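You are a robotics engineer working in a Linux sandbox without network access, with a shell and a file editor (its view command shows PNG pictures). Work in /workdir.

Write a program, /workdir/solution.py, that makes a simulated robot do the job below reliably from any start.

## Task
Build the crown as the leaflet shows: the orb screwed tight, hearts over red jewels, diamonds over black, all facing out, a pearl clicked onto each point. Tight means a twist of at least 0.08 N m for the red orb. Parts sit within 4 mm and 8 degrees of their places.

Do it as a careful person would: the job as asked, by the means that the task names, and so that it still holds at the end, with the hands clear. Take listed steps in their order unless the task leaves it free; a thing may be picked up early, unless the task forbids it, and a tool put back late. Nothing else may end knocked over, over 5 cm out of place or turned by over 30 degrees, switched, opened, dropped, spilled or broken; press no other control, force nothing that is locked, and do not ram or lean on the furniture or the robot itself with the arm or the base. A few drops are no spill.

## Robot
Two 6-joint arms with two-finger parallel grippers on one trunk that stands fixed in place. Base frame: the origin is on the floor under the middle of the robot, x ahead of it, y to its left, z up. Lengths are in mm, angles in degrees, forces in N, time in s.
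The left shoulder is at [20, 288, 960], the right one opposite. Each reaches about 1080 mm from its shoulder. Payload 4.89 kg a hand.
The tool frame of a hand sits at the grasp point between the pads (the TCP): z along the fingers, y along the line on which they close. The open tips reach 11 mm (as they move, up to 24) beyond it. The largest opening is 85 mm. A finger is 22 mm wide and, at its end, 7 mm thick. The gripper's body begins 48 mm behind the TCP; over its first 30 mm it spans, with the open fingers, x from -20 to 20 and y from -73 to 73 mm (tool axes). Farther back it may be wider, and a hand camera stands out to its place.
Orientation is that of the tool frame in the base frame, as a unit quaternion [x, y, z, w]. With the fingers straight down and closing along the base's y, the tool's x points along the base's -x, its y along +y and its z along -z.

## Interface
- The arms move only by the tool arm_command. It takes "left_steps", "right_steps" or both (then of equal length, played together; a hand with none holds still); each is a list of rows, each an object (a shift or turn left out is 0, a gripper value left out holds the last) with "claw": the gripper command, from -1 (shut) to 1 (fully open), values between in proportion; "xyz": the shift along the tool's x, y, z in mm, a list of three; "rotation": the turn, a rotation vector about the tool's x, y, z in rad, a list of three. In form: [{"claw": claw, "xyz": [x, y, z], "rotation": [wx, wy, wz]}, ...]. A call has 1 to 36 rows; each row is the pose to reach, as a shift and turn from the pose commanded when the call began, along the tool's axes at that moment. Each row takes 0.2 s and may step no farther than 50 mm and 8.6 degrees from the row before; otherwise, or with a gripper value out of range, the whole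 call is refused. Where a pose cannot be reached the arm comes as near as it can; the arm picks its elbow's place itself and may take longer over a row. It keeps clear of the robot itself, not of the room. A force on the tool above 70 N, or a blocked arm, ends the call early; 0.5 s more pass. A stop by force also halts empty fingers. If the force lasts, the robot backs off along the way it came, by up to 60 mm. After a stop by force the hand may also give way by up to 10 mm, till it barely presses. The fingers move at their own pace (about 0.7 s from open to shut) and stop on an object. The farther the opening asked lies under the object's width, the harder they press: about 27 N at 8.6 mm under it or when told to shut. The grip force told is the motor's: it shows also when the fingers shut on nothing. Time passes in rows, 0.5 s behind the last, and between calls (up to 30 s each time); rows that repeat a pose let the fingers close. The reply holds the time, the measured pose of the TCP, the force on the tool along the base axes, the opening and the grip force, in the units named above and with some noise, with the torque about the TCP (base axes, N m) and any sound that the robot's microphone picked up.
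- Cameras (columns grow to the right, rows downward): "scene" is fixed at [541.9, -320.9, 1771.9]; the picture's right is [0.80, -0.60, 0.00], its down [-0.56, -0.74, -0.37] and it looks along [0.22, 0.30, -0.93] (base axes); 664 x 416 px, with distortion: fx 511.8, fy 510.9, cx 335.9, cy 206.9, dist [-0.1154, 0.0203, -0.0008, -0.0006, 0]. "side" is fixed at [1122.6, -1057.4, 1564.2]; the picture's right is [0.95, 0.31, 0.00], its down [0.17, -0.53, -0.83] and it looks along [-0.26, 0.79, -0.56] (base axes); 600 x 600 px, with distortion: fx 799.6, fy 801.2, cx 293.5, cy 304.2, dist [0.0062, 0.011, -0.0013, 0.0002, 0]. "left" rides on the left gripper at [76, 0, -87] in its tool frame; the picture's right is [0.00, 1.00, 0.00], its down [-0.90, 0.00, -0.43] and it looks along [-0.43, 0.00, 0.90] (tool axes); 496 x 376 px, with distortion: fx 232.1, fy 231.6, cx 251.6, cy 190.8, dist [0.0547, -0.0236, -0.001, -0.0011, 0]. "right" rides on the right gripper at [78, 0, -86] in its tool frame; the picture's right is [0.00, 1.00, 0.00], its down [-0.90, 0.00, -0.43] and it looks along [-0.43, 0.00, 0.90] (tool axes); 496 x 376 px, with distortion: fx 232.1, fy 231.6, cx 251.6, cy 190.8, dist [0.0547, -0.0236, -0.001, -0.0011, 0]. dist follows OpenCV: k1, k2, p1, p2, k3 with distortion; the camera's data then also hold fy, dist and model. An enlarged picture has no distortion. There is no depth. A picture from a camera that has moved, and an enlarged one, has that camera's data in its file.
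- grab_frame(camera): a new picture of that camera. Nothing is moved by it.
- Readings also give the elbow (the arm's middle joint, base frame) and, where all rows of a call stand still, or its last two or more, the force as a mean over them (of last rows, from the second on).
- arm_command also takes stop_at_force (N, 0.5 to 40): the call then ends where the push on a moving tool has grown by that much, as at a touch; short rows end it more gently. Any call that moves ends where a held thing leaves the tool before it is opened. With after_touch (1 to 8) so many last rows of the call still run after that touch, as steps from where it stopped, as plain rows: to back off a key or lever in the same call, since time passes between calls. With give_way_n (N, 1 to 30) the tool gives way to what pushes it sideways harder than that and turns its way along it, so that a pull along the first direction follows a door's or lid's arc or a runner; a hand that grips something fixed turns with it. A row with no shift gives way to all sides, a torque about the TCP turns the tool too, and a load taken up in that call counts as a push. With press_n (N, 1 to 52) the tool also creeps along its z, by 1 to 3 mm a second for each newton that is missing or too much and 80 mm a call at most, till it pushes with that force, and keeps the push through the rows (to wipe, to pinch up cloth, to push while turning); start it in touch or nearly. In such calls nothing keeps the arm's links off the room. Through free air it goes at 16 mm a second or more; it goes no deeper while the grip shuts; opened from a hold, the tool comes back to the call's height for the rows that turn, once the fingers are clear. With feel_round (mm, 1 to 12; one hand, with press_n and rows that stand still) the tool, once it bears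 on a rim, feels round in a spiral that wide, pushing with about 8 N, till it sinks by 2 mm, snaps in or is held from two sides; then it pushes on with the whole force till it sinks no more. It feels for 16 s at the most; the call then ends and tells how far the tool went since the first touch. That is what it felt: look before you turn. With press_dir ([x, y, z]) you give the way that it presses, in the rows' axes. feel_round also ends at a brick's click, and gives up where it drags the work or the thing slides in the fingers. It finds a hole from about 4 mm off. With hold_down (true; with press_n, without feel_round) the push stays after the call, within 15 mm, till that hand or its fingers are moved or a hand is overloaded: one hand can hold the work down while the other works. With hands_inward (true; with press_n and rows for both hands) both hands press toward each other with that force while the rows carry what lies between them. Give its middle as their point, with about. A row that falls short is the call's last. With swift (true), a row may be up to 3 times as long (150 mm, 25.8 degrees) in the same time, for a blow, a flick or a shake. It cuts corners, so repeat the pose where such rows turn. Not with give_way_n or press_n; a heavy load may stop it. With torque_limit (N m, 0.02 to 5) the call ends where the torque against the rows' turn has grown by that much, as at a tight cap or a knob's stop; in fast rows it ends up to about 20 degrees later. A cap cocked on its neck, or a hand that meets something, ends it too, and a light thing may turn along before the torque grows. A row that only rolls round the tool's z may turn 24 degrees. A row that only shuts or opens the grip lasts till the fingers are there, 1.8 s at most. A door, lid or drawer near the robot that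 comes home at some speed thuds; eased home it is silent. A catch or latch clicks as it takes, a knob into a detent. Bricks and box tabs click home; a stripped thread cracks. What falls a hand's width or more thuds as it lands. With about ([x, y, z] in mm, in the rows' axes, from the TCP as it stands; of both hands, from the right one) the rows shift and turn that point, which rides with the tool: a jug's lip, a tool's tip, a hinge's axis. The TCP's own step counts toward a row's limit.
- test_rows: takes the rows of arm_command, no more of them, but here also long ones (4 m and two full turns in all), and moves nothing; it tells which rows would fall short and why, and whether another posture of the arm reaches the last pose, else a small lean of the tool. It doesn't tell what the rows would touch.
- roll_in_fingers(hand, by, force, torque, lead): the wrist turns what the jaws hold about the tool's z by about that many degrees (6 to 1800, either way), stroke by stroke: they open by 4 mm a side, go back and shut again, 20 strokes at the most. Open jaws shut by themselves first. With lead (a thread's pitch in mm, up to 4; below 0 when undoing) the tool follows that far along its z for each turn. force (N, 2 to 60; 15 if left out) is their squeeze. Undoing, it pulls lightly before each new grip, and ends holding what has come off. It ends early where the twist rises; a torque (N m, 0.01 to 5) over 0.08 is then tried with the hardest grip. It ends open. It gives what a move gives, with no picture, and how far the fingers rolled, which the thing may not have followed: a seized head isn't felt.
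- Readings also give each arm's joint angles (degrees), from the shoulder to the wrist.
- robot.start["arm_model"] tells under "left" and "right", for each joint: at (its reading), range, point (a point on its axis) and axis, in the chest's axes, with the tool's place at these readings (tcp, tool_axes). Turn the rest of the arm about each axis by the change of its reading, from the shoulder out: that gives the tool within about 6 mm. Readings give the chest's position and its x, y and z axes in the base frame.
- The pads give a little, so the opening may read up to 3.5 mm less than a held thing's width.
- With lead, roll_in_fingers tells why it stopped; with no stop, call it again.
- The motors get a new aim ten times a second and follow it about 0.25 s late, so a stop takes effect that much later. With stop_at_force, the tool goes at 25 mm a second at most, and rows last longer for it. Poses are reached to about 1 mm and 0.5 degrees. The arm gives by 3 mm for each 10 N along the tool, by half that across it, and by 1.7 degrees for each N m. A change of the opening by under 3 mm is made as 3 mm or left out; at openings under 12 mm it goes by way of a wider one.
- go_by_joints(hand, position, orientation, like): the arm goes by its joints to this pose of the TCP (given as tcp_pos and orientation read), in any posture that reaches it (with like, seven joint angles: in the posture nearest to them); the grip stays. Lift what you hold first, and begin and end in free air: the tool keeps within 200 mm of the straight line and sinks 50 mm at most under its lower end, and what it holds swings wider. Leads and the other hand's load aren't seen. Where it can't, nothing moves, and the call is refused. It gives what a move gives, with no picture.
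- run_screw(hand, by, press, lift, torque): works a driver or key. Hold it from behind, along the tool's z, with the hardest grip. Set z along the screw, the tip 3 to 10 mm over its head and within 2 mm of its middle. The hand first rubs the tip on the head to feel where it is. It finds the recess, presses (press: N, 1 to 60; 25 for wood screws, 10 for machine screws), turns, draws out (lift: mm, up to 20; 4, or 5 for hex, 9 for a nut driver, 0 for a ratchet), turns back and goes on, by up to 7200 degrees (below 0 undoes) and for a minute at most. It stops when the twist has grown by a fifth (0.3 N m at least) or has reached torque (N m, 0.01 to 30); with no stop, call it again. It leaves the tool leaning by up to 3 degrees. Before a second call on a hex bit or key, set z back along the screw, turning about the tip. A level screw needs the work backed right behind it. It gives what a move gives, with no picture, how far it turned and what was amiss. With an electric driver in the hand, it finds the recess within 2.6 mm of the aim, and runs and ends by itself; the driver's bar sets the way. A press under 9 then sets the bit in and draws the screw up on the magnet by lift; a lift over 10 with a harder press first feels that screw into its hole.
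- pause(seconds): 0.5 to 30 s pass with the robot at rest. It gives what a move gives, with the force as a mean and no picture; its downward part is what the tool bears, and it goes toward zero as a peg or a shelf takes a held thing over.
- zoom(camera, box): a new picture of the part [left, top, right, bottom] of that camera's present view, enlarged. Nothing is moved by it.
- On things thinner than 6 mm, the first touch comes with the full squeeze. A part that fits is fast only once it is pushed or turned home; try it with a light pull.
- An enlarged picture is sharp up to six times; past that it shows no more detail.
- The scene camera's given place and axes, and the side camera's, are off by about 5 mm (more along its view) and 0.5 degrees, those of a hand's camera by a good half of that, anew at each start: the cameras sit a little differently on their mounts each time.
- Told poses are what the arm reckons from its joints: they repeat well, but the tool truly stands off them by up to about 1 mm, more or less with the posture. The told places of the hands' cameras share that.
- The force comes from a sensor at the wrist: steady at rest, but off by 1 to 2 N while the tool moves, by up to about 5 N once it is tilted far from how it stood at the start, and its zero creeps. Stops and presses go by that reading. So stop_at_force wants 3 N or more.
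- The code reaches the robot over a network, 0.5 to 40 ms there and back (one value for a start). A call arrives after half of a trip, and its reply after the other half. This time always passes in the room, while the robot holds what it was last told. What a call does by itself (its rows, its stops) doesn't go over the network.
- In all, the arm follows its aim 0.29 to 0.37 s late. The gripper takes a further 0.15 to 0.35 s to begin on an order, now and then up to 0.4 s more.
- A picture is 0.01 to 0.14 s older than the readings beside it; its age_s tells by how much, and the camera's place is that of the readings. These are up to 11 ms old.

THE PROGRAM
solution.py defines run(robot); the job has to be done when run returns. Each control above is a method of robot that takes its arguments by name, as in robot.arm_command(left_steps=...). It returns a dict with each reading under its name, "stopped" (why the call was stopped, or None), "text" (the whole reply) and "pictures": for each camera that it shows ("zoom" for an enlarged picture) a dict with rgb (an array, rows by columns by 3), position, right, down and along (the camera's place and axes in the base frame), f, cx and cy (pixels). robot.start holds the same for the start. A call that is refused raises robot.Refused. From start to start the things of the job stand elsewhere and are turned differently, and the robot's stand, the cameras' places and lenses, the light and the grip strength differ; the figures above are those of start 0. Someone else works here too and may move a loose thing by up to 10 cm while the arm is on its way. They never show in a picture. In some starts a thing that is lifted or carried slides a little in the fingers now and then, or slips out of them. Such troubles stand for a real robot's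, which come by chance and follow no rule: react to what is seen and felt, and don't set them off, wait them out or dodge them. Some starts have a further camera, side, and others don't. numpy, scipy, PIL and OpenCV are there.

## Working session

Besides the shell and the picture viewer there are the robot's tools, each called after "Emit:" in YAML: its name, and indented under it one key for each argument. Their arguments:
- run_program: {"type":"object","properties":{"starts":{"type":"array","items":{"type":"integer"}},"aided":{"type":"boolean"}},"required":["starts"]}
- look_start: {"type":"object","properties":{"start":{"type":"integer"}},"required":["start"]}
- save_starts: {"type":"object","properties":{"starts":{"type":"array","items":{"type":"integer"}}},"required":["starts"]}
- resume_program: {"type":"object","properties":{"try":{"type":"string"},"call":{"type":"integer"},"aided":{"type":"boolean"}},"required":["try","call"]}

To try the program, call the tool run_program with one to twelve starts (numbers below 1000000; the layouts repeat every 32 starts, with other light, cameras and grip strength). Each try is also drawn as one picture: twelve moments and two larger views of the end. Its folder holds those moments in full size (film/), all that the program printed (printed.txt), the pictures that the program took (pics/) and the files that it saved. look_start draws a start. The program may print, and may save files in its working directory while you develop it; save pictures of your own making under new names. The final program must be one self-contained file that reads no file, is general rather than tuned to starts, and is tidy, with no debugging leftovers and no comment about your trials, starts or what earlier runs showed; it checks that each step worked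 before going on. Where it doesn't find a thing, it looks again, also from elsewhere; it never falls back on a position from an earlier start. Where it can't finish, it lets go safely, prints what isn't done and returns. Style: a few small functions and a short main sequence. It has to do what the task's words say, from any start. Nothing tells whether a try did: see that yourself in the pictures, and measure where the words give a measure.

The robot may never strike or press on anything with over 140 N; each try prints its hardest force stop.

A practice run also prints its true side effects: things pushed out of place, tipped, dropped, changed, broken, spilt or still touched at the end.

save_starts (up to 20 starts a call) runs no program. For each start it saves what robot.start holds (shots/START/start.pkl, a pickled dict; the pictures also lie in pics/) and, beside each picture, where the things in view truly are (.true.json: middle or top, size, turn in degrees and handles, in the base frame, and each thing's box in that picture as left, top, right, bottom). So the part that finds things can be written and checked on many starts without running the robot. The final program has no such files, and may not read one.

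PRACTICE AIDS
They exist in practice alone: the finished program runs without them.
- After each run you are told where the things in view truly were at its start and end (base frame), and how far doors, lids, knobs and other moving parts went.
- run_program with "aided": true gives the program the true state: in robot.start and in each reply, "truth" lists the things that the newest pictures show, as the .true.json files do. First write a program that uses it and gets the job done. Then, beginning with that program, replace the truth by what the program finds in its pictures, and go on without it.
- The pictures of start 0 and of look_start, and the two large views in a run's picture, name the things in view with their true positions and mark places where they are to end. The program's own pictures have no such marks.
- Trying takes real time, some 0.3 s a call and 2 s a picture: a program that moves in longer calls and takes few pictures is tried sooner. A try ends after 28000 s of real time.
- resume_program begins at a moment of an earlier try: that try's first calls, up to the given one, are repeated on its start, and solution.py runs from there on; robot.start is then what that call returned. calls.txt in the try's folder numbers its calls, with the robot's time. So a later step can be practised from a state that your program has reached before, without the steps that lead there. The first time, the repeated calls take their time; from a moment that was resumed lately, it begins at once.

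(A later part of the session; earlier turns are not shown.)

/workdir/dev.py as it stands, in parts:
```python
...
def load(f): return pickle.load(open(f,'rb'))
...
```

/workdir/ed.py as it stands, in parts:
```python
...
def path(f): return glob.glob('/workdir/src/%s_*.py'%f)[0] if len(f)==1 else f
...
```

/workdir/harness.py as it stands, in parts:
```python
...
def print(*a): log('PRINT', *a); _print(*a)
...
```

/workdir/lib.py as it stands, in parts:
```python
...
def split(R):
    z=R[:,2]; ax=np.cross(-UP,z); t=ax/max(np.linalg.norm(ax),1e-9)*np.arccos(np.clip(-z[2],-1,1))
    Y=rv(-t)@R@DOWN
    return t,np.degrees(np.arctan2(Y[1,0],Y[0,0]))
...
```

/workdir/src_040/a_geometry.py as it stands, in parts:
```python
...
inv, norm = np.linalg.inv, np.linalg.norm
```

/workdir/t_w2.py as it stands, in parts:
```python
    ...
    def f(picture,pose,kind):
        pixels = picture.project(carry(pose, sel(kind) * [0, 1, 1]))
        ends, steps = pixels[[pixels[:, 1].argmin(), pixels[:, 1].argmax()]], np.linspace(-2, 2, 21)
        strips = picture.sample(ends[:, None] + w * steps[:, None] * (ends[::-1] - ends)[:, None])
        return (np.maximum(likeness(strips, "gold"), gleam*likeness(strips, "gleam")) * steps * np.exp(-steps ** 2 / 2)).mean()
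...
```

```bash
cd /workdir && export OMP_NUM_THREADS=1 && python3 - <<'E'
import glob,os
from PIL import Image
for d in sorted(glob.glob('runs/040_*')):
    fs=sorted(os.listdir(d+'/pics'))
    pn=[f for f in fs if f.endswith('.png') or f.endswith('.jpg')]
    print(d,len(pn),pn[-4:])
E
grep -n -i "stop\|left the" runs/040_start1063/calls.txt | head; sed -n 1,20p runs/040_start1063/printed.txt
```

```text
runs/040_start1060 89 ['436_scene.png', '439_zoom.png', '446_zoom.png', '447_zoom.png']
runs/040_start1061 87 ['445_scene.png', '448_zoom.png', '455_zoom.png', '456_zoom.png']
runs/040_start1062 84 ['422_scene.png', '425_zoom.png', '432_zoom.png', '433_zoom.png']
runs/040_start1063 147 ['666_scene.png', '669_zoom.png', '676_zoom.png', '677_zoom.png']
runs/040_start1064 85 ['414_scene.png', '417_zoom.png', '423_zoom.png', '424_zoom.png']
runs/040_start1065 95 ['456_scene.png', '459_zoom.png', '466_zoom.png', '467_zoom.png']
runs/040_start1066 78 ['388_scene.png', '391_zoom.png', '398_zoom.png', '399_zoom.png']
runs/040_start1067 75 ['370_scene.png', '373_zoom.png', '380_zoom.png', '381_zoom.png']
runs/040_start1068 78 ['386_scene.png', '389_zoom.png', '396_zoom.png', '397_zoom.png']
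runs/040_start1069 85 ['428_scene.png', '431_zoom.png', '438_zoom.png', '439_zoom.png']
runs/040_start1070 84 ['414_scene.png', '417_zoom.png', '424_zoom.png', '425_zoom.png']
runs/040_start1071 86 ['444_scene.png', '447_zoom.png', '453_zoom.png', '454_zoom.png']
Trouble: the right hand was stopped: stopped in row 13 (right hand): the held thing left the tool; the commanded pose is now the measured one
Trouble: the left hand was stopped: stopped in row 8 (left hand): the held thing left the tool; the commanded pose is now the measured one
Trouble: the left hand was stopped: stopped in row 1 (left hand): the held thing left the tool; the commanded pose is now the measured one
Trouble: the left hand was stopped: stopped in row 9 (left hand): the held thing left the tool; the commanded pose is now the measured one
Trouble: the diamond is not where it was expected
The crown is built.
```

```bash
cd /workdir && export OMP_NUM_THREADS=1 && cat runs/040_start1060/pics/447_zoom.json | head -c 900; python3 - <<'E'
import glob,os,json,numpy as np
from PIL import Image, ImageDraw
ends={1060:(860,-76),1061:(770,-62),1062:(869,28),1063:(779,-80),1064:(822,52),1065:(916,136),1066:(797,12),1067:(780,-95),1068:(765,83),1069:(866,11),1070:(851,-142),1071:(900,-62)}
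W=Image.new('RGB',(1600,1050))
for i,(s,xy) in enumerate(ends.items()):
    d='runs/040_start%d/pics'%s
    best=None
    for f in sorted(glob.glob(d+'/*_zoom.json')):
        j=json.load(open(f))
        p=np.array(j['position']);c=np.array([*xy,786.])
        v=c-p;dist=np.linalg.norm(v)
        slant=np.degrees(np.arccos(-v[2]/dist))
        im=Image.open(f[:-5]+'.png')
        R=np.array([j['right'],j['down'],j['along']])@v
        u=j['f']*R[0]/R[2]+j['cx'];w=j['f']*R[1]/R[2]+j['cy']
        if slant>44 and 230<dist<270 and 0.3<u/im.width<0.7 and 0.2<w/im.height<0.8: best=f
    im=Image.open(best[:-5]+'.png').convert('RGB'); im.thumbnail((400,350))
    a=np.asarray(im).astype(float); a=(255*(a/255)**0.7).astype('uint8'); im=Image.fromarray(a)
    ImageDraw.Draw(im).text((3,3),'%d %s'%(s,os.path.basename(best)[:3]),fill='white')
    W.paste(im,(400*(i%4),350*(i//4)))
os.makedirs('v',exist_ok=True);W.save('v/ends040.png')
E
```

```text
{"position": [798.7, 38.5, 933.0], "right": [0.4341, 0.9006, 0.0191], "down": [0.3936, -0.2088, 0.8952], "along": [0.8102, -0.3812, -0.4452], "f": 1279.3, "cx": 242.9, "cy": 246.9, "age_s": 0.042}
```

View /workdir/v/ends040.png

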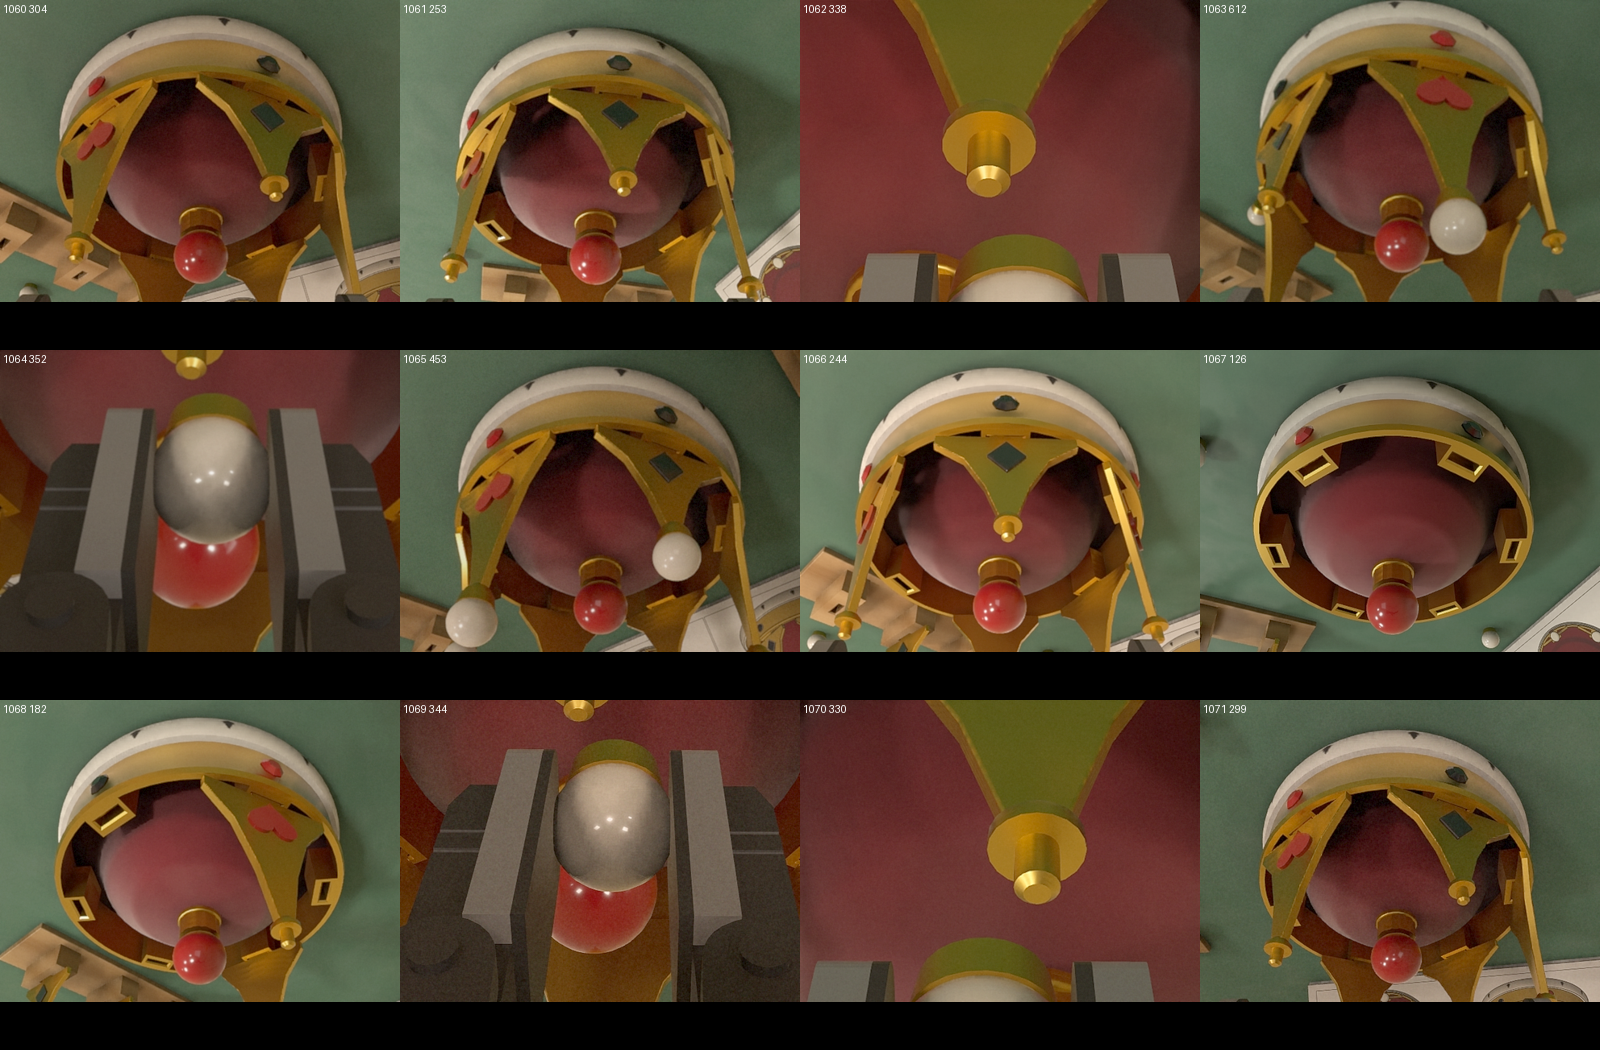

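```bash
cd /workdir && export OMP_NUM_THREADS=1 && python3 - <<'E'
import glob,os,json,numpy as np
from PIL import Image, ImageDraw
def sheet(fs,out,cols,size,crop=None):
    rows=(len(fs)+cols-1)//cols
    W=Image.new('RGB',(cols*size[0],rows*size[1]))
    for i,f in enumerate(fs):
        im=Image.open(f).convert('RGB')
        if crop: im=im.crop(crop)
        im.thumbnail(size)
        a=np.asarray(im).astype(float); im=Image.fromarray((255*(a/255)**0.7).astype('uint8'))
        ImageDraw.Draw(im).text((3,3),f.split('start')[1][:4]+' '+os.path.basename(f)[:3],fill='yellow')
        W.paste(im,(size[0]*(i%cols),size[1]*(i//cols)))
    W.save(out)
sheet(sorted(glob.glob('runs/040_start1063/pics/*_scene.png'))[4:],'v/s1063.png',7,(260,330),(170,70,440,416))
sheet(sorted(glob.glob('runs/040_start1061/pics/*.png')),'v/s1061.png',11,(165,130))
sheet(sorted(glob.glob('runs/040_start1064/pics/*.png'))[4:20],'v/s1064.png',4,(420,270))
E
```

```text
(no output)
```

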